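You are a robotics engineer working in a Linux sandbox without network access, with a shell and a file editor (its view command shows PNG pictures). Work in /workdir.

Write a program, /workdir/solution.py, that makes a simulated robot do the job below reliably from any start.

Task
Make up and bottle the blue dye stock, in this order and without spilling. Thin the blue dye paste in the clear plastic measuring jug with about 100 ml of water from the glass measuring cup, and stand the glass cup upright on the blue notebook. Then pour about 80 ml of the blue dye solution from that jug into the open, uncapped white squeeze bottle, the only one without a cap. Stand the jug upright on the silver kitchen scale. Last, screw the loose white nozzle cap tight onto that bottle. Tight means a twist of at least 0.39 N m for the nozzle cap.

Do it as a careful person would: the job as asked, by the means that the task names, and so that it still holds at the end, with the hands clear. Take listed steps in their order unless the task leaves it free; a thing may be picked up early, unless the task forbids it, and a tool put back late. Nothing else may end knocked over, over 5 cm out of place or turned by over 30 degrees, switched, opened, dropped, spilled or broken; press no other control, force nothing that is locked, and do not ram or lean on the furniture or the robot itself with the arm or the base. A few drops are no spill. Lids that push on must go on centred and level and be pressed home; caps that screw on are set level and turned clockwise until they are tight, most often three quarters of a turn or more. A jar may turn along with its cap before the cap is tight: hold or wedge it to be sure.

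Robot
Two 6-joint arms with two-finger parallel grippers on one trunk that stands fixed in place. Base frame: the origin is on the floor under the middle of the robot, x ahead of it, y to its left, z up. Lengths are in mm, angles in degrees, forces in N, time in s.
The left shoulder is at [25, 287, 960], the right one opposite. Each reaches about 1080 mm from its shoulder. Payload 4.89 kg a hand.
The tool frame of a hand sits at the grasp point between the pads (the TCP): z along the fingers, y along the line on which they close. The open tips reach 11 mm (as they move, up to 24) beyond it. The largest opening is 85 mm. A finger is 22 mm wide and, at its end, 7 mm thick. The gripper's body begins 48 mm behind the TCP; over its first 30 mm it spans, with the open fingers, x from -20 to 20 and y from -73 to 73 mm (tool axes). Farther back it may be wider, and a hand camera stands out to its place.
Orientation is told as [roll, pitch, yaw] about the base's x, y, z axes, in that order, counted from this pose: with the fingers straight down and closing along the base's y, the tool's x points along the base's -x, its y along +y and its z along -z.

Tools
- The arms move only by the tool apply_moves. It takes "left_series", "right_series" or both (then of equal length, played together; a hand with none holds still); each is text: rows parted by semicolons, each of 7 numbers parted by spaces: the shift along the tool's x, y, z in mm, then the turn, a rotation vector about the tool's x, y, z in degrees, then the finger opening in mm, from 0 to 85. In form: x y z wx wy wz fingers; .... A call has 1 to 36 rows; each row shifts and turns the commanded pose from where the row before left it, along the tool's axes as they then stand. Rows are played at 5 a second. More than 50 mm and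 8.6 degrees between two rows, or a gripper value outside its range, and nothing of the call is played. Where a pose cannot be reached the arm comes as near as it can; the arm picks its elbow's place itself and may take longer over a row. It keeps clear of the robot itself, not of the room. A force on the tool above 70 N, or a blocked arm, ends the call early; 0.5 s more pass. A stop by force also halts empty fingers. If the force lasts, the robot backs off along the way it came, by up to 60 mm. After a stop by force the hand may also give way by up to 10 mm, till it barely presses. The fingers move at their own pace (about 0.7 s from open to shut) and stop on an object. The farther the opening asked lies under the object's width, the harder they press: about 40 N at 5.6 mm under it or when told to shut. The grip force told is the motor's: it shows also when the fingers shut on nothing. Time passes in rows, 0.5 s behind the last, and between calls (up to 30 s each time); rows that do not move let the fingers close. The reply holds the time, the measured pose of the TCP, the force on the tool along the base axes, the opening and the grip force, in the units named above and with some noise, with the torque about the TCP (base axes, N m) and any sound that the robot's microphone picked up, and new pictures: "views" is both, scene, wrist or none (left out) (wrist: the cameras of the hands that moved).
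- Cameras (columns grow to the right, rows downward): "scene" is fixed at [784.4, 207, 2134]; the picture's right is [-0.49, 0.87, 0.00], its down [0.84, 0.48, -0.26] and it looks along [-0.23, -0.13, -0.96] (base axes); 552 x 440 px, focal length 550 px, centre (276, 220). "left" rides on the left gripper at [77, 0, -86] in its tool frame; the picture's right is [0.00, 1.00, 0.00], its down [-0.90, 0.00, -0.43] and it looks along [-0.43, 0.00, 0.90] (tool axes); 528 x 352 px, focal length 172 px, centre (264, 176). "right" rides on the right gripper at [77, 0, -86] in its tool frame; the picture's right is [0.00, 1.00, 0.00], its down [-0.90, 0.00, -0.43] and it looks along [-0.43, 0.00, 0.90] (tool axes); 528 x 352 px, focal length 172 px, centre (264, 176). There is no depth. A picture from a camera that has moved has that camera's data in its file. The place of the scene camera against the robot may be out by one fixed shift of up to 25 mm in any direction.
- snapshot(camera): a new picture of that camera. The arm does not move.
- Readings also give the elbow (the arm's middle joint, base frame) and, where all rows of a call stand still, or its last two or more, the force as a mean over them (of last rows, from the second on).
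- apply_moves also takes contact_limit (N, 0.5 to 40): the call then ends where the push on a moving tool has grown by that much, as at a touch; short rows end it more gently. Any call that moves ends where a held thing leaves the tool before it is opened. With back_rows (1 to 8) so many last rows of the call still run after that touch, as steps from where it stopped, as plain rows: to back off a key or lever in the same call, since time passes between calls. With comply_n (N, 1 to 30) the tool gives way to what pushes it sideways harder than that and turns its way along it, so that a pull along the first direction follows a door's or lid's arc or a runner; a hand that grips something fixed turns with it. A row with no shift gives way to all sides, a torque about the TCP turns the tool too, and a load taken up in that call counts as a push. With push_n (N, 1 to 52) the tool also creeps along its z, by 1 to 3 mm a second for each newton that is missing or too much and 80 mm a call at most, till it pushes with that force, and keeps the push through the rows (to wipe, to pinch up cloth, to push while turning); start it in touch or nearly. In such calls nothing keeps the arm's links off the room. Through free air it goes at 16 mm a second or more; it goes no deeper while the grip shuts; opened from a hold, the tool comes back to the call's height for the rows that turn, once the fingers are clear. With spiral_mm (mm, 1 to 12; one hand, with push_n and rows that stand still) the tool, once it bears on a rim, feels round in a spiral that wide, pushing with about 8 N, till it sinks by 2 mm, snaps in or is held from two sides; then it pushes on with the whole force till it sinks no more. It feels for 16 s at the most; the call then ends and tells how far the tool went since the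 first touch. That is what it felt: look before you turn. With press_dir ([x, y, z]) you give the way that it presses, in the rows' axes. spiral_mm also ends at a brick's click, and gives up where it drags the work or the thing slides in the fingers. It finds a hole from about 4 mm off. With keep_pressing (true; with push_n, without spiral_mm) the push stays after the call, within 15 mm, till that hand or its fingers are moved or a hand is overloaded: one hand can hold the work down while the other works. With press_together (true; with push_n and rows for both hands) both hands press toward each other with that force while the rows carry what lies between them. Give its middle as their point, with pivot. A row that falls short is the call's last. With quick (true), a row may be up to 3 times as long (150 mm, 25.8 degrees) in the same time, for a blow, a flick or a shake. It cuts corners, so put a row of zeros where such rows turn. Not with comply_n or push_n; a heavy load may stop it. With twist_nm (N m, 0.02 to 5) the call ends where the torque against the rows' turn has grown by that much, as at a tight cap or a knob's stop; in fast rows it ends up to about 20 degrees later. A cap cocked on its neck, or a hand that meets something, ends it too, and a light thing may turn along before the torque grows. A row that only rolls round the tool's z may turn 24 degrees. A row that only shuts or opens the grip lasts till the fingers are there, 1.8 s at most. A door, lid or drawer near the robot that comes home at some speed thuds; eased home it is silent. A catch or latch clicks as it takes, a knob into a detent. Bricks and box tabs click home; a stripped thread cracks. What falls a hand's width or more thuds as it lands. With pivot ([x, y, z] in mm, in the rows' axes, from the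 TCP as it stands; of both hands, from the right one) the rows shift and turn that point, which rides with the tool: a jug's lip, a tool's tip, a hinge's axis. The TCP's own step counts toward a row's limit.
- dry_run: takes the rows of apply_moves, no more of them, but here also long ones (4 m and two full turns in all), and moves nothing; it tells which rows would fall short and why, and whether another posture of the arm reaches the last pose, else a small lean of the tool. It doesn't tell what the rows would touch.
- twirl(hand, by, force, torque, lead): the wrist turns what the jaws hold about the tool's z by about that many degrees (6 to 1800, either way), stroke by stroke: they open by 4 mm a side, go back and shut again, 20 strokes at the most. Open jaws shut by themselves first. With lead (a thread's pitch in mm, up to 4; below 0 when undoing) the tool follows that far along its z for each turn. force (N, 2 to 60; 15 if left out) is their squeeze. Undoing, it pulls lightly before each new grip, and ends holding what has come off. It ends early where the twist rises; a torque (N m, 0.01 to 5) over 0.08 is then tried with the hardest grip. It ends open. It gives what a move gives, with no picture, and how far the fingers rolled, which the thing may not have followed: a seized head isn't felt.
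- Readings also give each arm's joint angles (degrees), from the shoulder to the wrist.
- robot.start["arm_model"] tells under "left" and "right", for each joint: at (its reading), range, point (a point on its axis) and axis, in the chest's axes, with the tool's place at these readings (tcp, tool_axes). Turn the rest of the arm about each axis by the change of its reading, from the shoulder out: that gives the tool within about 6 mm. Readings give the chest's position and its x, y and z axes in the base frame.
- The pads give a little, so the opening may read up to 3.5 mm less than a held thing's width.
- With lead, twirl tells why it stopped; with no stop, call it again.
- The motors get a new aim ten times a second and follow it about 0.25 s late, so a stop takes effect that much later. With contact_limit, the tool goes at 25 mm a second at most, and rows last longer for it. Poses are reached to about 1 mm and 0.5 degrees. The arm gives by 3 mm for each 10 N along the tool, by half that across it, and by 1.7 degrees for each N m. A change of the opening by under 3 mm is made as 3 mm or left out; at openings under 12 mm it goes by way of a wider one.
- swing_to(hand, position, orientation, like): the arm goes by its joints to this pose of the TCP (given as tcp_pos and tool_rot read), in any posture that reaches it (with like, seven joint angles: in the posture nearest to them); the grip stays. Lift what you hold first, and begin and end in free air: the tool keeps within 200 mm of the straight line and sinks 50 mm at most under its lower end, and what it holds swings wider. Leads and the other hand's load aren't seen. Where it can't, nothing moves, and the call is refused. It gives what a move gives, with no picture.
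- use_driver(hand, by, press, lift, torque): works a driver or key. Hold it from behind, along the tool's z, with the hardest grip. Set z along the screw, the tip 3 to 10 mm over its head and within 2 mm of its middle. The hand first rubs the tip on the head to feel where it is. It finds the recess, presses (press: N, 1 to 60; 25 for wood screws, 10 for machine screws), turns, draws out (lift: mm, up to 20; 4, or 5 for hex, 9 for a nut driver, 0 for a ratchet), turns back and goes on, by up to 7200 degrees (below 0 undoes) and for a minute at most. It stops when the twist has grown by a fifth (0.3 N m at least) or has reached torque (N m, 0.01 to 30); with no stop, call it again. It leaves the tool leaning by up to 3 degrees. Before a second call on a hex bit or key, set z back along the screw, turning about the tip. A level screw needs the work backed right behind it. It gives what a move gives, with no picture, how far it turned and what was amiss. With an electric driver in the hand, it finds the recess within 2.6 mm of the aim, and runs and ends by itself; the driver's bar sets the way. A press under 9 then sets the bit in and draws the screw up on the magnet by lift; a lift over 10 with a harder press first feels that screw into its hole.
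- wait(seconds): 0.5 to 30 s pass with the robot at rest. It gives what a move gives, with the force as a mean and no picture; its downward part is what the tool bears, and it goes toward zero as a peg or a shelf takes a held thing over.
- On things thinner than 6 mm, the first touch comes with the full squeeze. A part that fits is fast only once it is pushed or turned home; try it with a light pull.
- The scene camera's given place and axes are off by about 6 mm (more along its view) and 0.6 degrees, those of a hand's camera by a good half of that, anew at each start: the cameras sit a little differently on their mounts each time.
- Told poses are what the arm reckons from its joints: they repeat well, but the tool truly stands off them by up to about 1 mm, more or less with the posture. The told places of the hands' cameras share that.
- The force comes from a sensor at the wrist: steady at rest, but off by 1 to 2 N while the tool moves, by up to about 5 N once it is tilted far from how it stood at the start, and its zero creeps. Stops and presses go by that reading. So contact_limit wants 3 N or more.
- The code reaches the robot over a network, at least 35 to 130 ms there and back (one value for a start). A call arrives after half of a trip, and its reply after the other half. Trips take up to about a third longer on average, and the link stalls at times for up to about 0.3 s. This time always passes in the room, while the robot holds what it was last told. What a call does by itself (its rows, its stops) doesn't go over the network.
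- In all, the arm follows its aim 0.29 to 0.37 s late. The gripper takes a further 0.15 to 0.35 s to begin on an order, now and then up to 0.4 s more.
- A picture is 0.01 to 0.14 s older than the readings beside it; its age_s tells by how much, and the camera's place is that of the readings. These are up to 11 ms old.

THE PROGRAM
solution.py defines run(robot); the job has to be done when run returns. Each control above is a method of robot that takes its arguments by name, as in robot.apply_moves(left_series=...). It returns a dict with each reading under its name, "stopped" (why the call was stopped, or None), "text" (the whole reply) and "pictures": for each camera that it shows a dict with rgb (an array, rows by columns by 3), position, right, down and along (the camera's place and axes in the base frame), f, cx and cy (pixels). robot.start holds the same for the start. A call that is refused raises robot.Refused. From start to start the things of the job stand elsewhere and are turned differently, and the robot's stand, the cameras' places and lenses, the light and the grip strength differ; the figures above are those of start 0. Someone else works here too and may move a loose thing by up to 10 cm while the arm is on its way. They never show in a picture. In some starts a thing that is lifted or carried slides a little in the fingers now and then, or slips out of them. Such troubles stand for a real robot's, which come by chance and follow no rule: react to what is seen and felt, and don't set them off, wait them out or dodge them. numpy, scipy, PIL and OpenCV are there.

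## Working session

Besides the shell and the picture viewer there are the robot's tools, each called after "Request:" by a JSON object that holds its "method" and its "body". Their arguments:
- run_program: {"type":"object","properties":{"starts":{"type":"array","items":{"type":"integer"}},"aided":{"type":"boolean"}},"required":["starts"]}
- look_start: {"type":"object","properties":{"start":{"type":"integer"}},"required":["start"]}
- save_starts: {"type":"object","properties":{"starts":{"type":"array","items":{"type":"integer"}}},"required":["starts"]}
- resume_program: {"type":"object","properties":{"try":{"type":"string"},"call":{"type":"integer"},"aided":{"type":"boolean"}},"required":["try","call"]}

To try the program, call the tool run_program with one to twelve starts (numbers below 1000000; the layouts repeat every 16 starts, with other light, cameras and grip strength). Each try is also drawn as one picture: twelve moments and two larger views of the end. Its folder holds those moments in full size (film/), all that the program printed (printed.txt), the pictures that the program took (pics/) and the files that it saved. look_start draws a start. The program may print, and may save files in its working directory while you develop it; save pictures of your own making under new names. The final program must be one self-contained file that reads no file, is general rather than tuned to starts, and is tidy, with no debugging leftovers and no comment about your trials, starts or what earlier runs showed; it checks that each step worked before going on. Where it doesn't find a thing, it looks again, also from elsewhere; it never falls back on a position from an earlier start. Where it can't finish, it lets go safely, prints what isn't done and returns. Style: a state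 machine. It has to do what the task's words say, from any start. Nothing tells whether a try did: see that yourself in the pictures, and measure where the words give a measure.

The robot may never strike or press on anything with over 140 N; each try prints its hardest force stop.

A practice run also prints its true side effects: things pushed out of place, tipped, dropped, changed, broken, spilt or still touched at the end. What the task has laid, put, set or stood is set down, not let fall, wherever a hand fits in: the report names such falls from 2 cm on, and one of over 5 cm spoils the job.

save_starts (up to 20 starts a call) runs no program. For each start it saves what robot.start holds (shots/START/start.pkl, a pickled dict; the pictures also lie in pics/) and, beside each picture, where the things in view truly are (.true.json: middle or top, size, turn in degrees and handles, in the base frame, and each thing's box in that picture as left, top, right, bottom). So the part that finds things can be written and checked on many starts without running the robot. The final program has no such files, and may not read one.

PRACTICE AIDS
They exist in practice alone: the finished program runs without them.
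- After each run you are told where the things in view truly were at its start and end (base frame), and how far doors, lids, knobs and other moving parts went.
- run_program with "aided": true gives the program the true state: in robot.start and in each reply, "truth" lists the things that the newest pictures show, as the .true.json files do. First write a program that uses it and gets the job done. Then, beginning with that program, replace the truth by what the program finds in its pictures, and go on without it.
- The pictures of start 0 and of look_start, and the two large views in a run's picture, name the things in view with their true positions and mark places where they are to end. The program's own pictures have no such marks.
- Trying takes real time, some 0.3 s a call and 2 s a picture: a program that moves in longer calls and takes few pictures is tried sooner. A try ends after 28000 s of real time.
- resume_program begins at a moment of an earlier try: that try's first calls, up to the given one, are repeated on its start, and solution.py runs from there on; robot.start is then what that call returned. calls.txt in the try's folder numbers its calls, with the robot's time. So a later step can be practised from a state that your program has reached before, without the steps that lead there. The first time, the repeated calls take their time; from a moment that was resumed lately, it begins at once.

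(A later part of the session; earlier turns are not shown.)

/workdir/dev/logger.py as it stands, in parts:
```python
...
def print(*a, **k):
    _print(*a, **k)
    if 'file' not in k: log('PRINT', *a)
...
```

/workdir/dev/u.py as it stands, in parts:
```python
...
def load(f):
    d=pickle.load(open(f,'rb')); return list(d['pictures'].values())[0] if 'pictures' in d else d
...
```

```bash
cd /workdir && cat src/a_core.py
```

```text
"""Thin the blue dye paste, bottle 80 ml of it and cap the bottle.

Lengths are in mm, angles in degrees, volumes in ml.  A pose is a 4 x 4 matrix in the base frame.
The frame of a vessel lies in the middle of its bottom, with z up its axis and x toward its spout.
"""
import copy
import itertools
import math
from collections import Counter, namedtuple
from dataclasses import dataclass
from typing import Callable

import cv2
import numpy as np
from numpy.linalg import inv, norm
from scipy import ndimage
from scipy.spatial.transform import Rotation

COUNTER = 900.0         # height of the work top
CLUTTER = 62.0          # low things that are not looked for stay under this height
TALL = 260.0            # the height of things that may stand around the work area
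FREE_AHEAD = 350.0      # nothing stands nearer to the robot than this
WATER_ML = 100.0
DYE_ML = 80.0
PASTE_ML = 25.0
CAP_TORQUE = 0.55       # N m, with a margin over the 0.39 that counts as tight
HANDS = ("left", "right")


class Trouble(Exception):
    """A step did not work out."""


class NoWay(Trouble):
    """An arm finds no pose for a step, or no clear way there."""


class BadHold(Trouble):
    """The step cannot go on with the thing lying in the hand as it does."""


# ---------------------------------------------------------------- geometry

def vec(*values):
    return np.array(values, float)


def heading(angle):
    return vec(math.cos(math.radians(angle)), math.sin(math.radians(angle)), 0)


def pose_of(position=(0, 0, 0), rotation=np.eye(3)):
    pose = np.eye(4)
    pose[:3, :3], pose[:3, 3] = rotation, position
    return pose


def shift(x, y, z):
    return pose_of((x, y, z))


def turn(axis, angle):
    return pose_of(rotation=Rotation.from_euler(axis, angle, degrees=True).as_matrix())


def nudges(steps):
    """The poses for rows of a shift (first three numbers) and a rotation vector (last three)."""
    poses = np.tile(np.eye(4), (len(steps), 1, 1))
    poses[:, :3, :3], poses[:, :3, 3] = Rotation.from_rotvec(steps[:, 3:], degrees=True).as_matrix(), steps[:, :3]
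    return poses


def step_between(a, b):
    """The shift and rotation vector that lead from pose a to pose b, in the axes of a."""
    delta = inv(a) @ b
    return np.r_[delta[:3, 3], Rotation.from_matrix(delta[:3, :3]).as_rotvec(degrees=True)]


def standing(x, y, yaw=0.0, z=COUNTER):
    return shift(x, y, z) @ turn("z", yaw)


def raised(pose, by):
    return shift(0, 0, by) @ pose


def place(pose, points):
    return np.asarray(points, float) @ pose[:3, :3].T + pose[:3, 3]


def yaw_of(pose):
    return math.degrees(math.atan2(pose[1, 0], pose[0, 0]))


def tilt_of(pose):
    return math.degrees(math.acos(min(1.0, pose[2, 2])))


def wrap(angle):
    return (angle + 180.0) % 360.0 - 180.0


def apart(a, b):
    """Level distance between two poses."""
    return norm(a[:2, 3] - b[:2, 3])


def ring(radius, z, angles):
    a = np.radians(angles)
    return np.column_stack(np.broadcast_arrays(radius * np.cos(a), radius * np.sin(a), z))


def blend(a, b, fractions):
    """Poses on the straight line from a to b.  The turn about the vertical is kept apart from the
    rest of the rotation, so that a thing that is upright at both ends stays upright in between."""
    t = np.asarray(fractions, float)[:, None]
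    quat = Rotation.from_matrix(b[:3, :3] @ a[:3, :3].T).as_quat()
    twist = wrap(2 * math.degrees(math.atan2(quat[2], quat[3])))
    swing = Rotation.from_matrix((turn("z", -twist) @ b)[:3, :3] @ a[:3, :3].T).as_rotvec()
    spin = Rotation.from_rotvec(t * vec(0, 0, twist), degrees=True) * Rotation.from_rotvec(t * swing)
    poses = np.tile(np.eye(4), (len(t), 1, 1))
    poses[:, :3, :3] = spin.as_matrix() @ a[:3, :3]
    poses[:, :3, 3] = a[:3, 3] + t * (b[:3, 3] - a[:3, 3])
    return poses


def line(a, b):
    """A path of closely spaced poses from a to b."""
    step = step_between(a, b)
    return blend(a, b, np.linspace(0, 1, 2 + int(max(norm(step[:3]) / 12, norm(step[3:]) / 5))))


DOWN = turn("y", 180)   # fingers straight down, closing along y


# ---------------------------------------------------------------- the arms

SHOULDER = vec(60, 420, 960)    # on the first joint's axis of the left arm; the right one is its mirror image
UPPER_ARM, FOREARM, WRIST_OFFSET, WRIST_LINK, TOOL_LENGTH = 425.0, 392.0, 134.0, 100.0, 242.0
JOINT_RANGE = np.array([[-100, 100], [-60, 105], [9, 158], [-60, 267], [14, 166], [-171, 171]], float)
UP = vec(0, 0, 1)


def posture(hand, poses):
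    """Joint angles (NaN where out of reach) and centres of spheres along the arm, for tool poses."""
    side = vec(1, 1 if hand == "left" else -1, 1)
    x, z, tcp = (poses[:, :3, k] * side for k in (0, 2, 3))
    wrist = tcp - TOOL_LENGTH * z - SHOULDER
    with np.errstate(invalid="ignore"):
        pan = np.arctan2(wrist[:, 1], wrist[:, 0]) + np.arcsin(WRIST_OFFSET / np.hypot(*wrist[:, :2].T))
        out = np.column_stack([np.cos(pan), np.sin(pan), 0 * pan])
        across = np.cross(UP, out)
        pitch = np.arctan2(-(z * out).sum(1), -z[:, 2])
        link = np.cos(pitch)[:, None] * out - np.sin(pitch)[:, None] * UP
        end = wrist + WRIST_OFFSET * across - WRIST_LINK * link
        reach, height = (end * out).sum(1), end[:, 2]
        bend = np.arccos((reach ** 2 + height ** 2 - UPPER_ARM ** 2 - FOREARM ** 2) / (2 * UPPER_ARM * FOREARM))
        lift = np.arctan2(reach, height) - np.arctan2(FOREARM * np.sin(bend), UPPER_ARM + FOREARM * np.cos(bend))
        joints = np.degrees(np.column_stack([
            -pan, lift, bend, lift + bend - pitch, np.arccos(-(z * across).sum(1)),
            np.arctan2((x * np.cross(z, link)).sum(1), -(x * link).sum(1))]))
    elbow = UPPER_ARM * (np.sin(lift)[:, None] * out + np.cos(lift)[:, None] * UP)
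    centres = [elbow + t * (end - elbow) for t in np.linspace(0, 1, 7)]
    centres += [end - d * across for d in (70, 140)] + [wrist - 50 * link]
    centres += [t * elbow - 138 * across for t in (0.5, 0.75, 1.0)]
    return joints, (np.stack(centres, 1) + SHOULDER) * side


ARM_RADII = vec(70, 55, 50, 50, 50, 50, 55, 52, 55, 50, 65, 65, 75)     # the first seven make the forearm


def slack(joints):
    """Per pose, how many degrees the tightest joint is from its limit; negative where out of reach."""
    room = np.minimum(joints - JOINT_RANGE[:, 0], JOINT_RANGE[:, 1] - joints).min(1)
    return np.nan_to_num(room, nan=-99.0)


def fingertip(opening):
    """How far the fingertips reach beyond the TCP."""
    return 24.0 - 13.0 * (opening / 85.0) ** 2.4


def hand_spheres(opening):
    """The gripper with its camera as spheres (x, y, z, radius) in the tool frame."""
    tip, half, share = fingertip(opening), opening / 2, opening / 85.0
    knuckle, crank = vec(half + 21, tip - 53), vec(50 + 7 * share, -65 - 22 * share)
    spheres = [(82, 0, -97, 25), (52, 0, -115, 16), (0, 0, -105, 39), (0, 0, -135, 40), (0, 0, -170, 44),
               (0, 0, -205, 46), (0, 0, -245, 54)]
    for x, y in itertools.product((-1, 1), repeat=2):
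        spheres += [(4 * x, y * (half + 7), tip - back, 8) for back in (8, 20, 32)]
        spheres += [(8 * x, y * r, z, 13) for r, z in (knuckle, (knuckle + crank) / 2, crank)]
        spheres += [(8 * x, 18 * y, -70, 24), (-40, 11 * y, 9 * x - 101, 18)]
    return np.array(spheres, float)


# ---------------------------------------------------------------- the things

# outside: height, radii of rim and foot, reach and height of the spout's lip, reach of the handle;
# inside: height of the floor, radius at height 0, its growth with height, reach of the edge that pours
Vessel = namedtuple("Vessel", "height rim foot lip lip_height handle floor bore taper weir")
CUP = Vessel(86.0, 39.5, 32.0, 47.5, 85.0, 66.0, 5.0, 29.0, 0.085, 39.0)
JUG = Vessel(112.0, 55.5, 40.0, 65.3, 109.0, 91.0, 2.0, 38.3, 0.122, 62.0)
BOTTLE_RADIUS, BOTTLE_SHOULDER, BOTTLE_HEIGHT, NECK_RADIUS = 25.5, 140.0, 161.0, 17.0
CAPPED_HEIGHT = 188.0
CAP_RADIUS, CAP_SKIRT, CAP_HEIGHT = 19.0, 12.0, 34.0
CAP_PITCH, CAP_SUNK = 3.2, 9.0      # of the thread; how far the skirt reaches down the neck when half screwed on
NOTEBOOK_HEIGHT, SCALE_HEIGHT = 13.0, 18.0


def filled(vessel, level):
    """The volume in an upright vessel up to a level."""
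    low, high = (vessel.bore + vessel.taper * z for z in (vessel.floor, level))
    return math.pi * (high ** 3 - low ** 3) / (3000 * vessel.taper)


def holds(vessel, tilt):
    """The most that stays in a vessel that is tilted toward its spout."""
    z, lean = np.arange(vessel.floor + 0.5, vessel.height), math.radians(tilt)
    radius = vessel.bore + vessel.taper * z
    shore = np.clip((vessel.weir - ((vessel.height - z) * math.cos(lean) + 2.5) / math.sin(lean)) / radius, -1, 1)
    return (radius ** 2 * (np.arccos(shore) - shore * np.sqrt(1 - shore ** 2))).sum() / 1000


def vessel_spheres(vessel):
    """The wall, spout and handle of a vessel as small spheres in its own frame."""
    size, parts = 6.0, []
    for t in np.linspace(0, 1, 7):
        radius = vessel.foot + t * (vessel.rim - vessel.foot) - size + 1
        z = size - 1 + t * (vessel.height - 2 * size + 2)
        parts.append(ring(radius, z, np.arange(0, 360, 20)))
        parts.append([(radius + t * (vessel.lip - vessel.rim - 2), 0, z), (size - vessel.handle, 0, max(z, 30))])
    centres = np.vstack(parts)
    return np.column_stack([centres, np.full(len(centres), size)])


CAP_SPHERES = np.array([(*p, 7.0) for p in ring(CAP_RADIUS - 6, 6, np.arange(0, 360, 45))])


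def post(centre, radius, top):
    """An upright cylinder that stands on the counter: x, y, radius, height of its top."""
    return centre[0], centre[1], radius, top


def vessel_posts(vessel, pose):
    top = pose[2, 3] + vessel.height
    handle, spout = place(pose, [(15 - vessel.handle, 0, 0), (vessel.lip - 14, 0, 0)])
    return [post(pose[:3, 3], vessel.rim, top), post(handle, 17, top), post(spout, 15, top)]


def bottle_posts(pose, height=BOTTLE_HEIGHT):
    return [post(pose[:3, 3], BOTTLE_RADIUS, COUNTER + BOTTLE_SHOULDER + 3),
            post(pose[:3, 3], CAP_RADIUS, COUNTER + height)]


def gap_to_posts(centres, radii, posts):
    """Per pose, the least distance of spheres (centres: poses x spheres x 3) from posts."""
    gap, (x, y, z) = np.full(centres.shape[:2], np.inf, "f"), np.moveaxis(centres, 2, 0).astype("f", order="C")
    for post_x, post_y, radius, top in np.float32(posts):
        level, above = np.sqrt((x - post_x) ** 2 + (y - post_y) ** 2) - radius, z - top
        outside = np.sqrt(np.maximum(level, 0) ** 2 + np.maximum(above, 0) ** 2)
        gap = np.minimum(gap, outside + np.minimum(np.maximum(level, above), 0))
    return np.minimum((gap - radii).min(1), 500)


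def gap_to_spheres(centres, radii, others):
    """Per pose, the least distance of spheres from other spheres (rows of x, y, z, radius)."""
    gap, (x, y, z) = np.full(centres.shape[:2], np.inf, "f"), np.moveaxis(centres, 2, 0).astype("f", order="C")
    low, high = centres.min((0, 1)) - 150, centres.max((0, 1)) + 150
    near = (others[:, :3] + others[:, 3:] > low) & (others[:, :3] - others[:, 3:] < high)
    others = np.float32(others[near.all(1)])
    for group in np.array_split(others, 1 + len(others) * gap.size // 100000):
        a, b, c, radius = group.T[..., None, None]
        gap = np.minimum(gap, (np.sqrt((x - a) ** 2 + (y - b) ** 2 + (z - c) ** 2) - radius).min(0, initial=500))
    return (gap - radii).min(1)


# ---------------------------------------------------------------- moving

BRISK, CARRY, GENTLE = (45.0, 8.0), (18.0, 4.5), (8.0, 2.5)     # mm and degrees a row
# grasp: the tool's pose in the thing's frame; width: of the thing there; opening: of the fingers around it
Load = namedtuple("Load", "name spheres grasp width opening")


def segment(a, b):
    return np.linspace(a, b, 2 + int(norm(b - a) / 12))


def find_way(start, goal, free, tries=300):
    """The corners of a way from start to goal, or None.  Two trees grow toward each other
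    from the ends; free tells how many points at the beginning of a segment can be passed."""
    def passable(a, b):
        return free(segment(a, b)) == len(segment(a, b))

    def straightened(corners):
        points = np.vstack([segment(a, b)[:-1:2] for a, b in zip(corners, corners[1:])] + [corners[-1]])
        kept = [0]
        while kept[-1] < len(points) - 1:
            later = range(len(points) - 1, kept[-1] + 1, -1)
            kept.append(next((i for i in later if passable(points[kept[-1]], points[i])), kept[-1] + 1))
        return list(points[kept])

    if passable(start, goal):
        return [start, goal]
    random, trees = np.random.default_rng(0), ([[start]], [[goal]])
    for attempt in range(tries):
        aim = start + random.choice([0, 0.25, 0.5, 0.75, 1]) * (goal - start)
        aim, branches = aim + random.normal(0, random.choice([40, 90, 160]), len(aim)), [None, None]
        for side in (attempt % 2, 1 - attempt % 2):
            branch = min(trees[side], key=lambda branch: norm(branch[-1] - aim))
            points = segment(branch[-1], aim)
            count = free(points)
            if count == len(points) or count > 2:
                branch = branch + [points[-1 if count == len(points) else count - 2]]
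                trees[side].append(branch)
            branches[side], aim = branch, branch[-1]
        if count == len(points):
            return straightened(straightened(branches[0] + branches[1][-2::-1])[::-1])[::-1]
    return None


class Arm:
    """One arm: its readings, what it holds, and motion that keeps clear of the known things."""

    def __init__(self, cell, hand):
        self.cell, self.hand = cell, hand
        self.order = 85.0       # the opening asked of the fingers
        self.spread = None      # the opening with which the fingers came in around a thing, while they are there
        self.load = None
        self.gripped = None     # the load's grasp before it could slide
        self.misses = []        # tool poses at which something has gone wrong

    def reading(self, name):
        return np.array(self.cell.readings[f"{self.hand}_{name}"], float)

    @property
    def pose(self):
        rotation = Rotation.from_euler("xyz", self.reading("tool_rot"), degrees=True).as_matrix()
        return pose_of(self.reading("tcp_pos"), rotation) @ DOWN

    @property
    def opening(self):
        return float(np.clip(self.reading("grip_width"), 0, 85))

    @property
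    def joints(self):
        return np.delete(self.reading("joint angles"), 2)

    @property
    def other(self):
        return next(arm for arm in self.cell.arms.values() if arm is not self)

    @property
    def held_pose(self):
        return self.pose @ inv(self.load.grasp)

    def body(self, poses, opening=None, load=None):
        """Centres and radii of the spheres of hand, load and arm at tool poses."""
        load = load or self.load
        spheres = hand_spheres(opening or (load.width if load else self.opening))
        if load:
            spheres = np.vstack([spheres, np.c_[place(inv(load.grasp), load.spheres[:, :3]), load.spheres[:, 3]]])
        links = np.nan_to_num(posture(self.hand, poses)[1], nan=5000.0)
        centres = spheres[:, :3] @ poses[:, :3, :3].transpose(0, 2, 1) + poses[:, None, :3, 3]
        return np.concatenate([centres, links], 1), np.r_[spheres[:, 3], ARM_RADII]

    def spheres(self, poses=None, load=None):
        """The room that the arm takes up now, or along some poses, as rows of x, y, z, radius."""
        centres, radii = self.body(self.pose[None] if poses is None else poses, load=load)
        return np.column_stack([centres.reshape(-1, 3), np.tile(radii, len(centres))])

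    def gaps(self, poses, opening=None, load=None, ignore=(), floor=COUNTER + CLUTTER, avoid=None):
        """Per pose, four clearances: from things, from a floor level, from the other arm (or from the
        spheres in avoid), and between the hand and its own forearm.  The arms get a wider berth."""
        centres, radii = self.body(poses, opening, load)
        avoid = self.other.spheres() if avoid is None else avoid
        lowest = np.where(centres[..., 0] + radii > FREE_AHEAD, centres[..., 2] - radii, 2000.0).min(1)
        hand = len(radii) - len(ARM_RADII)
        own = np.min([norm(centres[:, :hand] - centres[:, [k]], axis=2) - radii[:hand] - radii[k]
                      for k in range(hand, hand + 7, 2)], axis=(0, 2))
        return np.column_stack([gap_to_posts(centres, radii, self.cell.obstacles(ignore)), lowest - floor + 20,
                                gap_to_spheres(centres, radii, avoid) - 10, own - 14])

    def strain(self, poses, **clearance):
        """Per pose, a cost for being near the joints' limits, things or earlier misses; infinite if impossible."""
        joints = posture(self.hand, poses)[0]
        room, gap = slack(joints), np.full(len(poses), -1.0)
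        if (room > 1).any():
            gap[room > 1] = self.gaps(poses[room > 1], **clearance).min(1)
        cost = 2 * np.maximum(0, 18 - room) + np.maximum(0, 35 - gap) + 6 * np.maximum(0, 12 - gap)
        cost += np.fmax(0, 42 - joints[:, 2])       # a nearly straight elbow leaves little reach in hand
        for miss in self.misses:
            turned = Rotation.from_matrix(miss[:3, :3].T @ poses[:, :3, :3]).magnitude()
            cost += 50 * np.maximum(0, 1 - turned - norm(poses[:, :3, 3] - miss[:3, 3], axis=1) / 100)
        return np.where(gap > 2, cost, np.inf)

    def effort(self, poses):
        """Per pose, a cost for the joints' way there."""
        return np.nan_to_num(np.abs(posture(self.hand, poses)[0] - self.joints)).sum(1) / 20

    def play(self, rows, **options):
        """Play rows of shifts and turns; returns why the call was stopped, or None."""
        series = "; ".join(" ".join(f"{v:.3f}" for v in (*row, self.order)) for row in rows)
        stopped = self.cell.call("apply_moves", **{f"{self.hand}_series": series}, **options)["stopped"]
        if self.load and ("left the tool" in (stopped or "") or self.opening < self.load.width - 6):
            name, pose, self.load = self.load.name, self.held_pose, None
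            self.cell.things[name] = standing(*pose[:2, 3], yaw_of(pose))
            raise Trouble(f"the {name} slipped out of the {self.hand} hand")
        return stopped

    def follow(self, path, speed=BRISK, touch=None):
        """Go along a path with a soft start and stop.  With touch (N) the move may end at a contact,
        and the result tells whether it did."""
        path = np.concatenate([self.pose[None], path])
        self.cell.last_aim = self, path[-1]
        turns = Rotation.from_matrix(path[:-1, :3, :3].transpose(0, 2, 1) @ path[1:, :3, :3]).magnitude()
        lengths = np.maximum(norm(np.diff(path[:, :3, 3], axis=0), axis=1) / speed[0], np.degrees(turns) / speed[1])
        along = np.r_[0, np.cumsum(lengths + 1e-6)]
        ends = np.linspace(0, along[-1], 1 + math.ceil(along[-1] / 32))
        for begin, end in zip(ends, ends[1:]):
            count = math.ceil(end - begin) + (3 if end - begin > 1 else 1)
            ramp = np.minimum(1, (np.minimum(np.arange(count), np.arange(count)[::-1]) + 1) / 3)
            index = np.interp(begin + (end - begin) * np.cumsum(ramp) / ramp.sum(), along, np.arange(len(path)))
            whole = np.minimum(index.astype(int), len(path) - 2)
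            poses = [self.pose] + [blend(path[i], path[i + 1], [t])[0] for i, t in zip(whole, index - whole)]
            rows = np.array([step_between(a, b) for a, b in zip(poses, poses[1:])])
            excess = np.maximum(norm(rows[:, :3], axis=1) / 49.5, norm(rows[:, 3:], axis=1) / 8.5).clip(1)
            stopped = self.play(rows / excess[:, None], **({"contact_limit": touch} if touch else {}))
            if stopped and touch:
                return True
            if stopped:
                raise Trouble(f"the {self.hand} arm was stopped: {stopped}")
            if norm(self.pose[:3, 3] - poses[-1][:3, 3]) > 20:
                raise Trouble(f"the {self.hand} arm fell short of its path")
        return False

    def move(self, goal, speed=BRISK, touch=None):
        return self.follow(line(self.pose, goal)[1:], speed, touch)

    def settle(self, goal, tolerance=0.6):
        """Take out what is left of the distance to a goal."""
        for _ in range(2):
            step = step_between(self.pose, goal)
            if norm(step[:3]) < tolerance and norm(step[3:]) < tolerance / 2:
                break
            self.move(goal, GENTLE)

    def roll_to(self, angle):
        """Turn the last joint alone; a higher angle leaves more room for turning clockwise."""
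        by = (self.joints[5] if self.hand == "left" else -self.joints[5]) - angle
        self.follow(np.array([self.pose @ turn("z", a) for a in np.linspace(0, by, 30)[1:]]))

    def grip(self, opening):
        self.order = opening
        self.play(np.zeros((3, 6)))

    def let_go(self):
        """Open the fingers and draw them out the way they came in, as far as the arm's reach allows."""
        if self.load:
            self.cell.things[self.load.name], self.load = self.held_pose, None
        self.grip(self.spread)
        self.spread = None
        way = line(self.pose, self.pose @ shift(0, 0, -70))
        self.follow(way[np.cumprod(slack(posture(self.hand, way)[0]) > 1) > 0], CARRY)

    def plan(self, goal, **clearance):
        """The straight legs of a way to a goal with room to spare, or None.  Near its ends the way
        may be as close to things as the ends themselves are.  It is sought among points of five
        numbers: the position, an extra turn about the vertical, and the share of the turn to the goal."""
        ends = np.array([self.pose, goal])
        room, end_gaps = slack(posture(self.hand, ends)[0]), self.gaps(ends, **clearance)
        if room[1] <= 0 or end_gaps[1].min() < 0:
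            return None
        scale = vec(1, 1, 1, 2.4, 2.4 * norm(step_between(*ends)[3:]) + 1)

        def poses_at(points):
            points = points / scale
            poses = blend(*ends, points[:, 4].clip(0, 1))
            poses[:, :3, :3] = Rotation.from_rotvec(points[:, 3:4] * UP, degrees=True).as_matrix() @ poses[:, :3, :3]
            poses[:, :3, 3] = points[:, :3]
            return poses

        def free(points):
            poses = poses_at(points)
            joints = posture(self.hand, poses)[0]
            distance = norm(poses[:, None, :3, 3] - ends[:, :3, 3], axis=2)
            smooth = np.abs(np.diff(joints, axis=0, prepend=joints[:1])).max(1) < 30
            count = np.cumprod(smooth & (slack(joints) > np.minimum(4, (room - 1.5 + 0.03 * distance).min(1)))).sum()
            wanted = np.minimum(margin, (end_gaps - 1.5 + margin / 150 * distance[:count, :, None]).min(1))
            return count and np.cumprod((self.gaps(poses[:count], **clearance) >= wanted).all(1)).sum()

        def roll_on_way_to(point):
            return np.nansum(np.abs(np.diff(posture(self.hand, poses_at(segment(first, point)))[0][:, 5])))

        first = vec(*ends[0, :3, 3], 0, 0)
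        last = min((vec(*goal[:3, 3], extra, 1) * scale for extra in (0, 360, -360)), key=roll_on_way_to)
        for margin in (34.0, 20.0, 9.0) if self.load else (22.0, 9.0):      # a load may slide on the way
            corners = find_way(first, last, free)
            if corners:
                return [poses_at(segment(a, b)) for a, b in zip(corners, corners[1:])]
        return None

    def travel(self, goals, **clearance):
        """Go to the first of some goals to which a clear way is found, and return it."""
        for goal in goals:
            self.cell.last_aim = self, goal
            legs = self.plan(goal, **clearance)
            if legs:
                for leg in legs:
                    self.follow(leg[1:], CARRY if self.load else BRISK)
                return goal
        raise NoWay(f"no clear way for the {self.hand} arm")

    def park(self):
        """Withdraw the hand to the robot's side of the counter."""
        side = 1 if self.hand == "left" else -1
        rests = [standing(x, side * y, z=z) @ DOWN for x, y, z in ((360, 400, 1200), (400, 300, 1260))]
        if min(apart(self.pose, rest) for rest in rests) > 10:
            self.travel(rests)
        if self.order < 85 and not self.load:
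            self.grip(85)
```

```bash
cd /workdir && cat > dev/m.py <<'E'
import sys,glob,cv2,numpy as np
R=sys.argv[1]; ns=eval(sys.argv[2]); cols=int(sys.argv[3]); out=sys.argv[4]; box=eval(sys.argv[5]) if len(sys.argv)>5 else None; s=float(sys.argv[6]) if len(sys.argv)>6 else 1
ims=[]
for n in ns:
    f=glob.glob(f'/workdir/runs/{R}/pics/{n:03d}_*.png')[0]; im=cv2.imread(f)
    if box: im=im[box[1]:box[3],box[0]:box[2]]
    im=cv2.resize(im,None,fx=s,fy=s,interpolation=cv2.INTER_CUBIC)
    cv2.putText(im,f.split('/')[-1][:-4],(3,14),0,0.5,(0,255,255),1); ims.append(im)
while len(ims)%cols: ims.append(ims[0]*0)
cv2.imwrite(out,np.vstack([np.hstack(ims[i:i+cols]) for i in range(0,len(ims),cols)]))
E
python3 dev/m.py 042_start4002 '[42,50,56,61,65,70,75,79,84,88,93,97]' 3 dev/a.png
python3 dev/m.py 042_start4002 '[145,152,159,163,167,172,176,180,185,189,193,194]' 3 dev/b.png
python3 - <<'E'
import cv2,numpy as np
ims=[cv2.imread(f'/workdir/runs/042_start4002/film/{n}.png') for n in ('01_33s','06_205s','09_381s','11_546s')]
print(ims[0].shape)
ims=[cv2.resize(i[150:400,130:480],None,fx=2.2,fy=2.2,interpolation=cv2.INTER_CUBIC) for i in ims]
cv2.imwrite('/workdir/dev/c.png',np.vstack([np.hstack(ims[:2]),np.hstack(ims[2:])]))
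E
```

```text
(400, 640, 3)
```

View /workdir/dev/a.png

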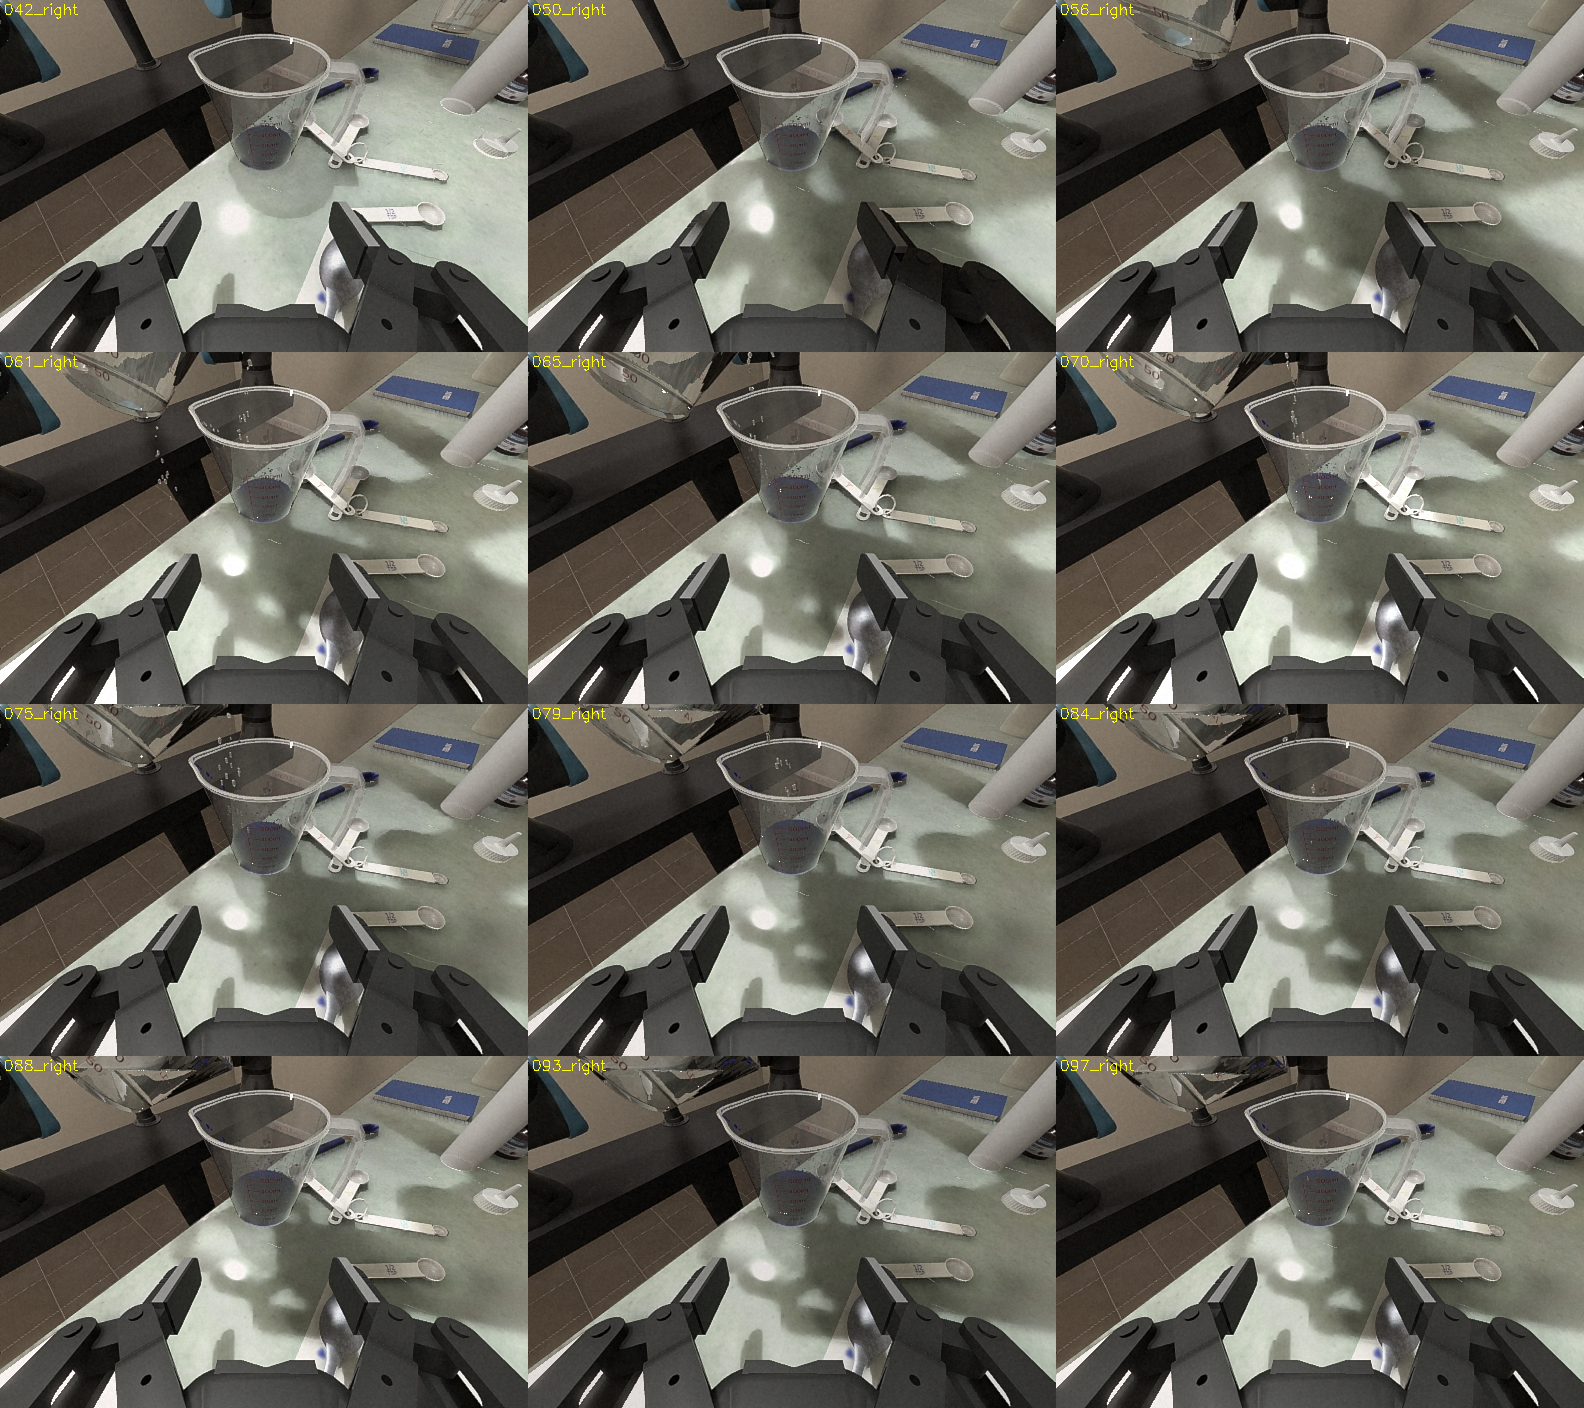

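View /workdir/dev/b.png

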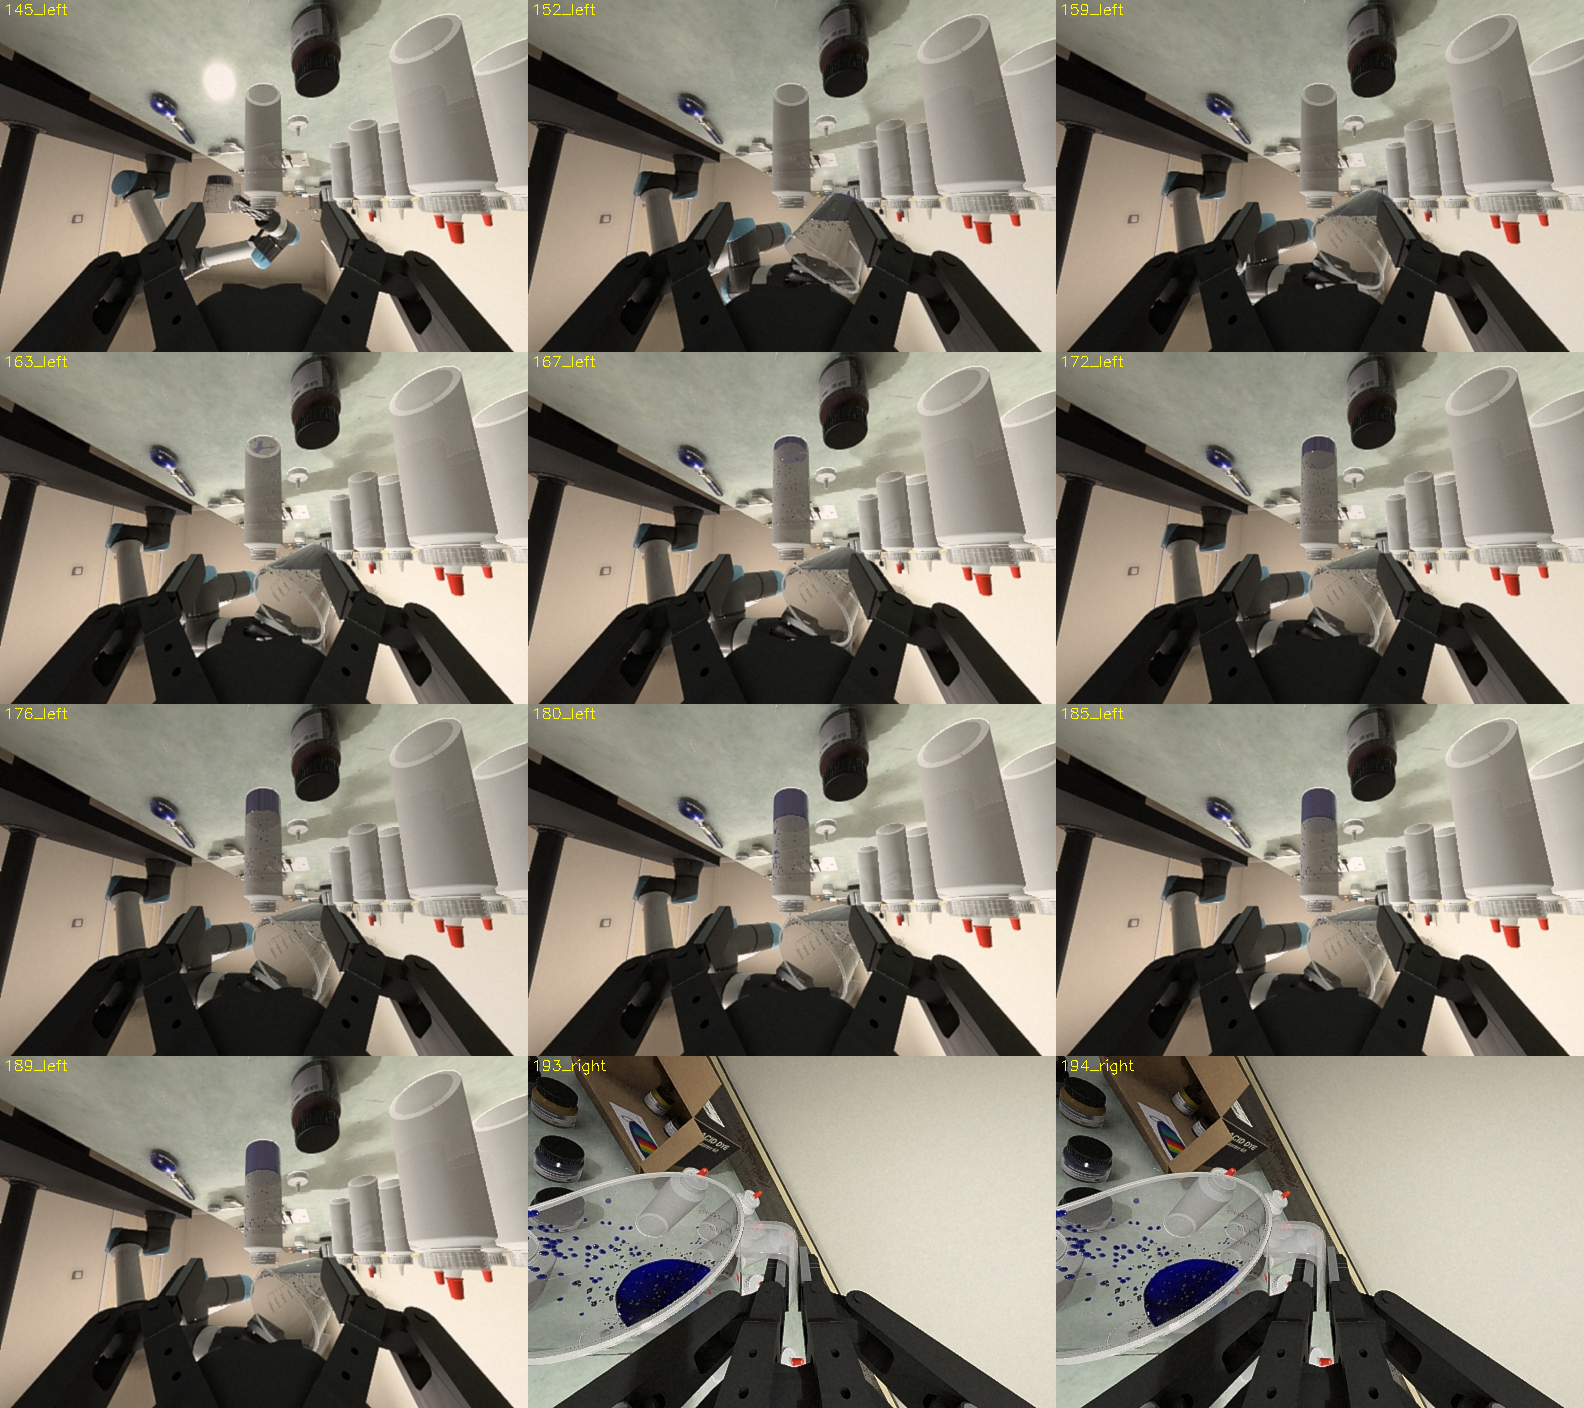

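View /workdir/dev/c.png

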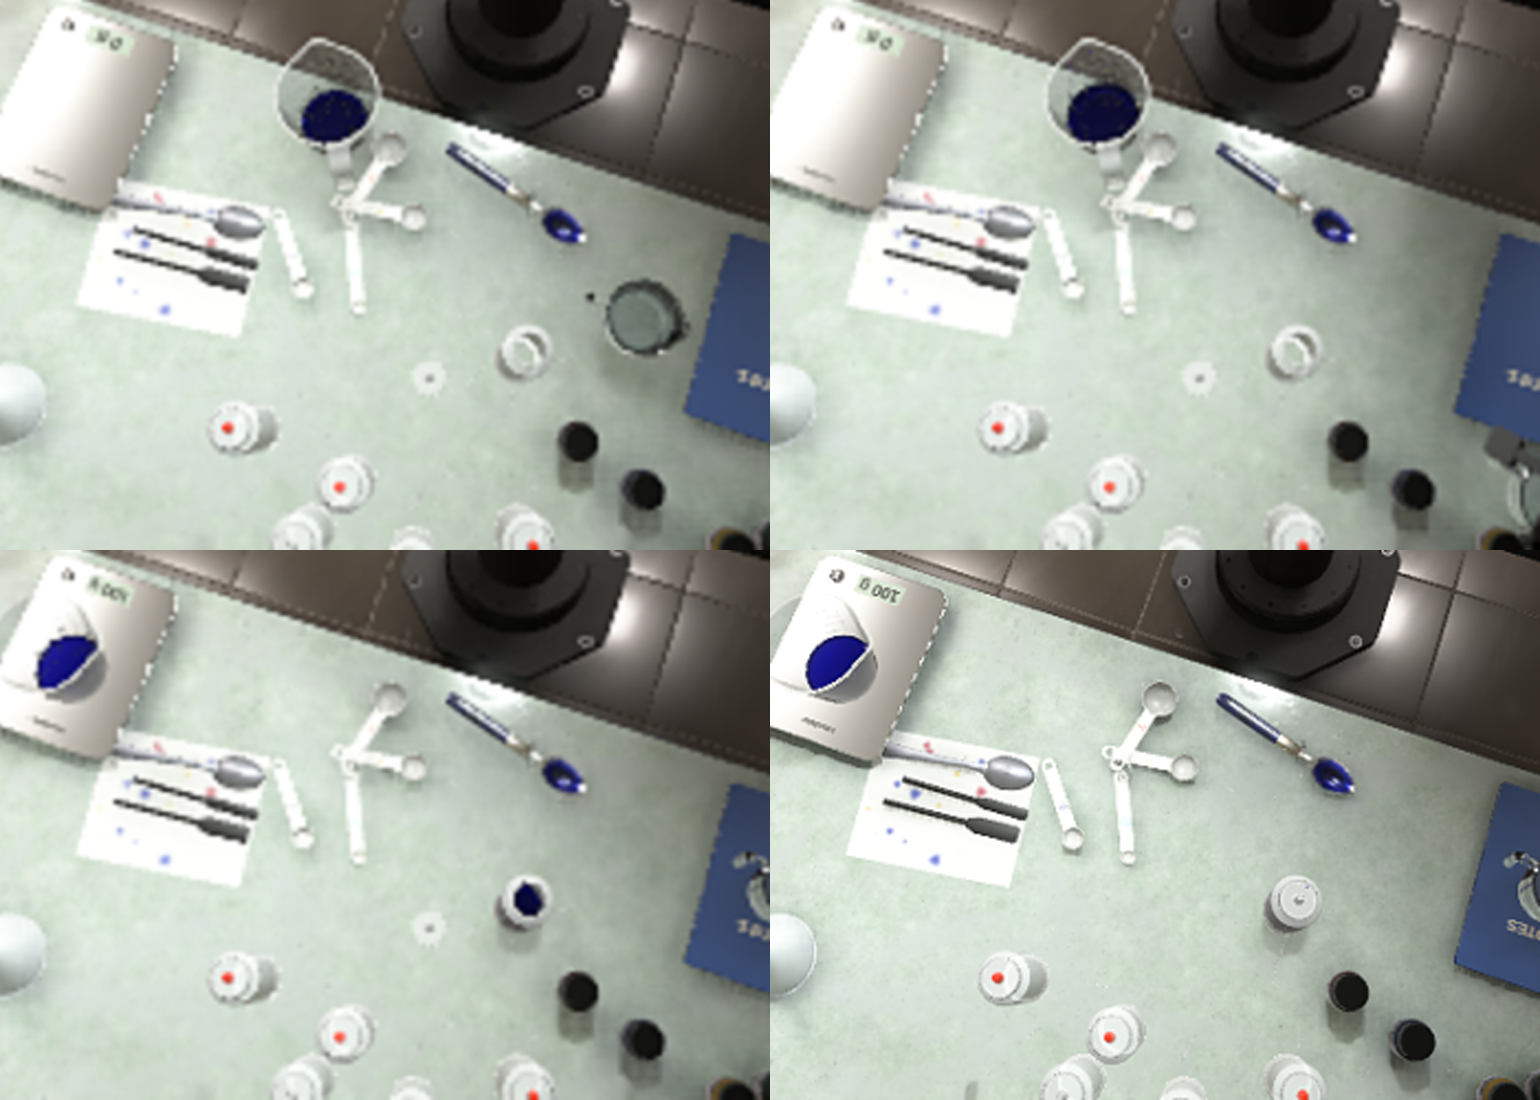

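```bash
cd /workdir && export OMP_NUM_THREADS=1 OPENBLAS_NUM_THREADS=1 && cat > dev/m2.py <<'E'
import sys,glob,cv2,numpy as np,json
def waits(R):
    calls=[l.split() for l in open(R+'/calls.txt')]
    pics=sorted(f for f in glob.glob(R+'/pics/*.png') if '/000_' not in f)
    out=[];k=0
    for i,c in enumerate(calls):
        if c[-1]=='snapshot':
            if calls[i-1][-1]=='wait': out.append(pics[k])
            k+=1
    return out
rows=[]
for R in sorted(glob.glob('/workdir/runs/'+sys.argv[1])):
    ims=[]
    for f in waits(R)[0:6]:
        im=cv2.imread(f)
        j=json.load(open(f[:-4]+'.json'))
        im=im[0:200,110:420] if j['down'][2]<0 else cv2.rotate(im,cv2.ROTATE_180)[90:290,110:420]
        im=im.copy(); cv2.putText(im,R[-4:]+' '+f.split('/')[-1][:3],(3,194),0,0.5,(0,255,255),1); ims.append(im)
    rows.append(np.hstack(ims))
cv2.imwrite('/workdir/dev/a.png',np.vstack(rows[:6]));cv2.imwrite('/workdir/dev/b.png',np.vstack(rows[6:12]))
E
python3 dev/m2.py '042*'; python3 dev/m.py 042_start4002 '[52,57,62,66,71,76]' 3 dev/c.png
grep -h -A8 -m1 "base" runs/0[34]*/log.txt | grep "pour jug" | awk '{t=$4; s=$6; if (s>3 && s<40) print t, s}' | sort -n | head -30 | tr '\n' ';'
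```

```text
38.0 3.7;38.0 6.1;38.0 8.5;42.3 14.7;42.3 26.9;42.3 4.8;42.5 7.3;43.0 3.6;43.2 21.0;43.2 22.3;43.3 3.6;43.5 11.0;43.5 26.9;43.6 8.5;43.8 18.2;43.8 22.2;43.8 28.1;44.0 13.4;44.0 13.5;44.0 13.5;44.0 14.6;44.0 14.9;44.0 15.9;44.0 17.4;44.0 18.4;44.0 19.6;44.0 20.9;44.0 22.2;44.0 23.4;44.0 25.7;
```

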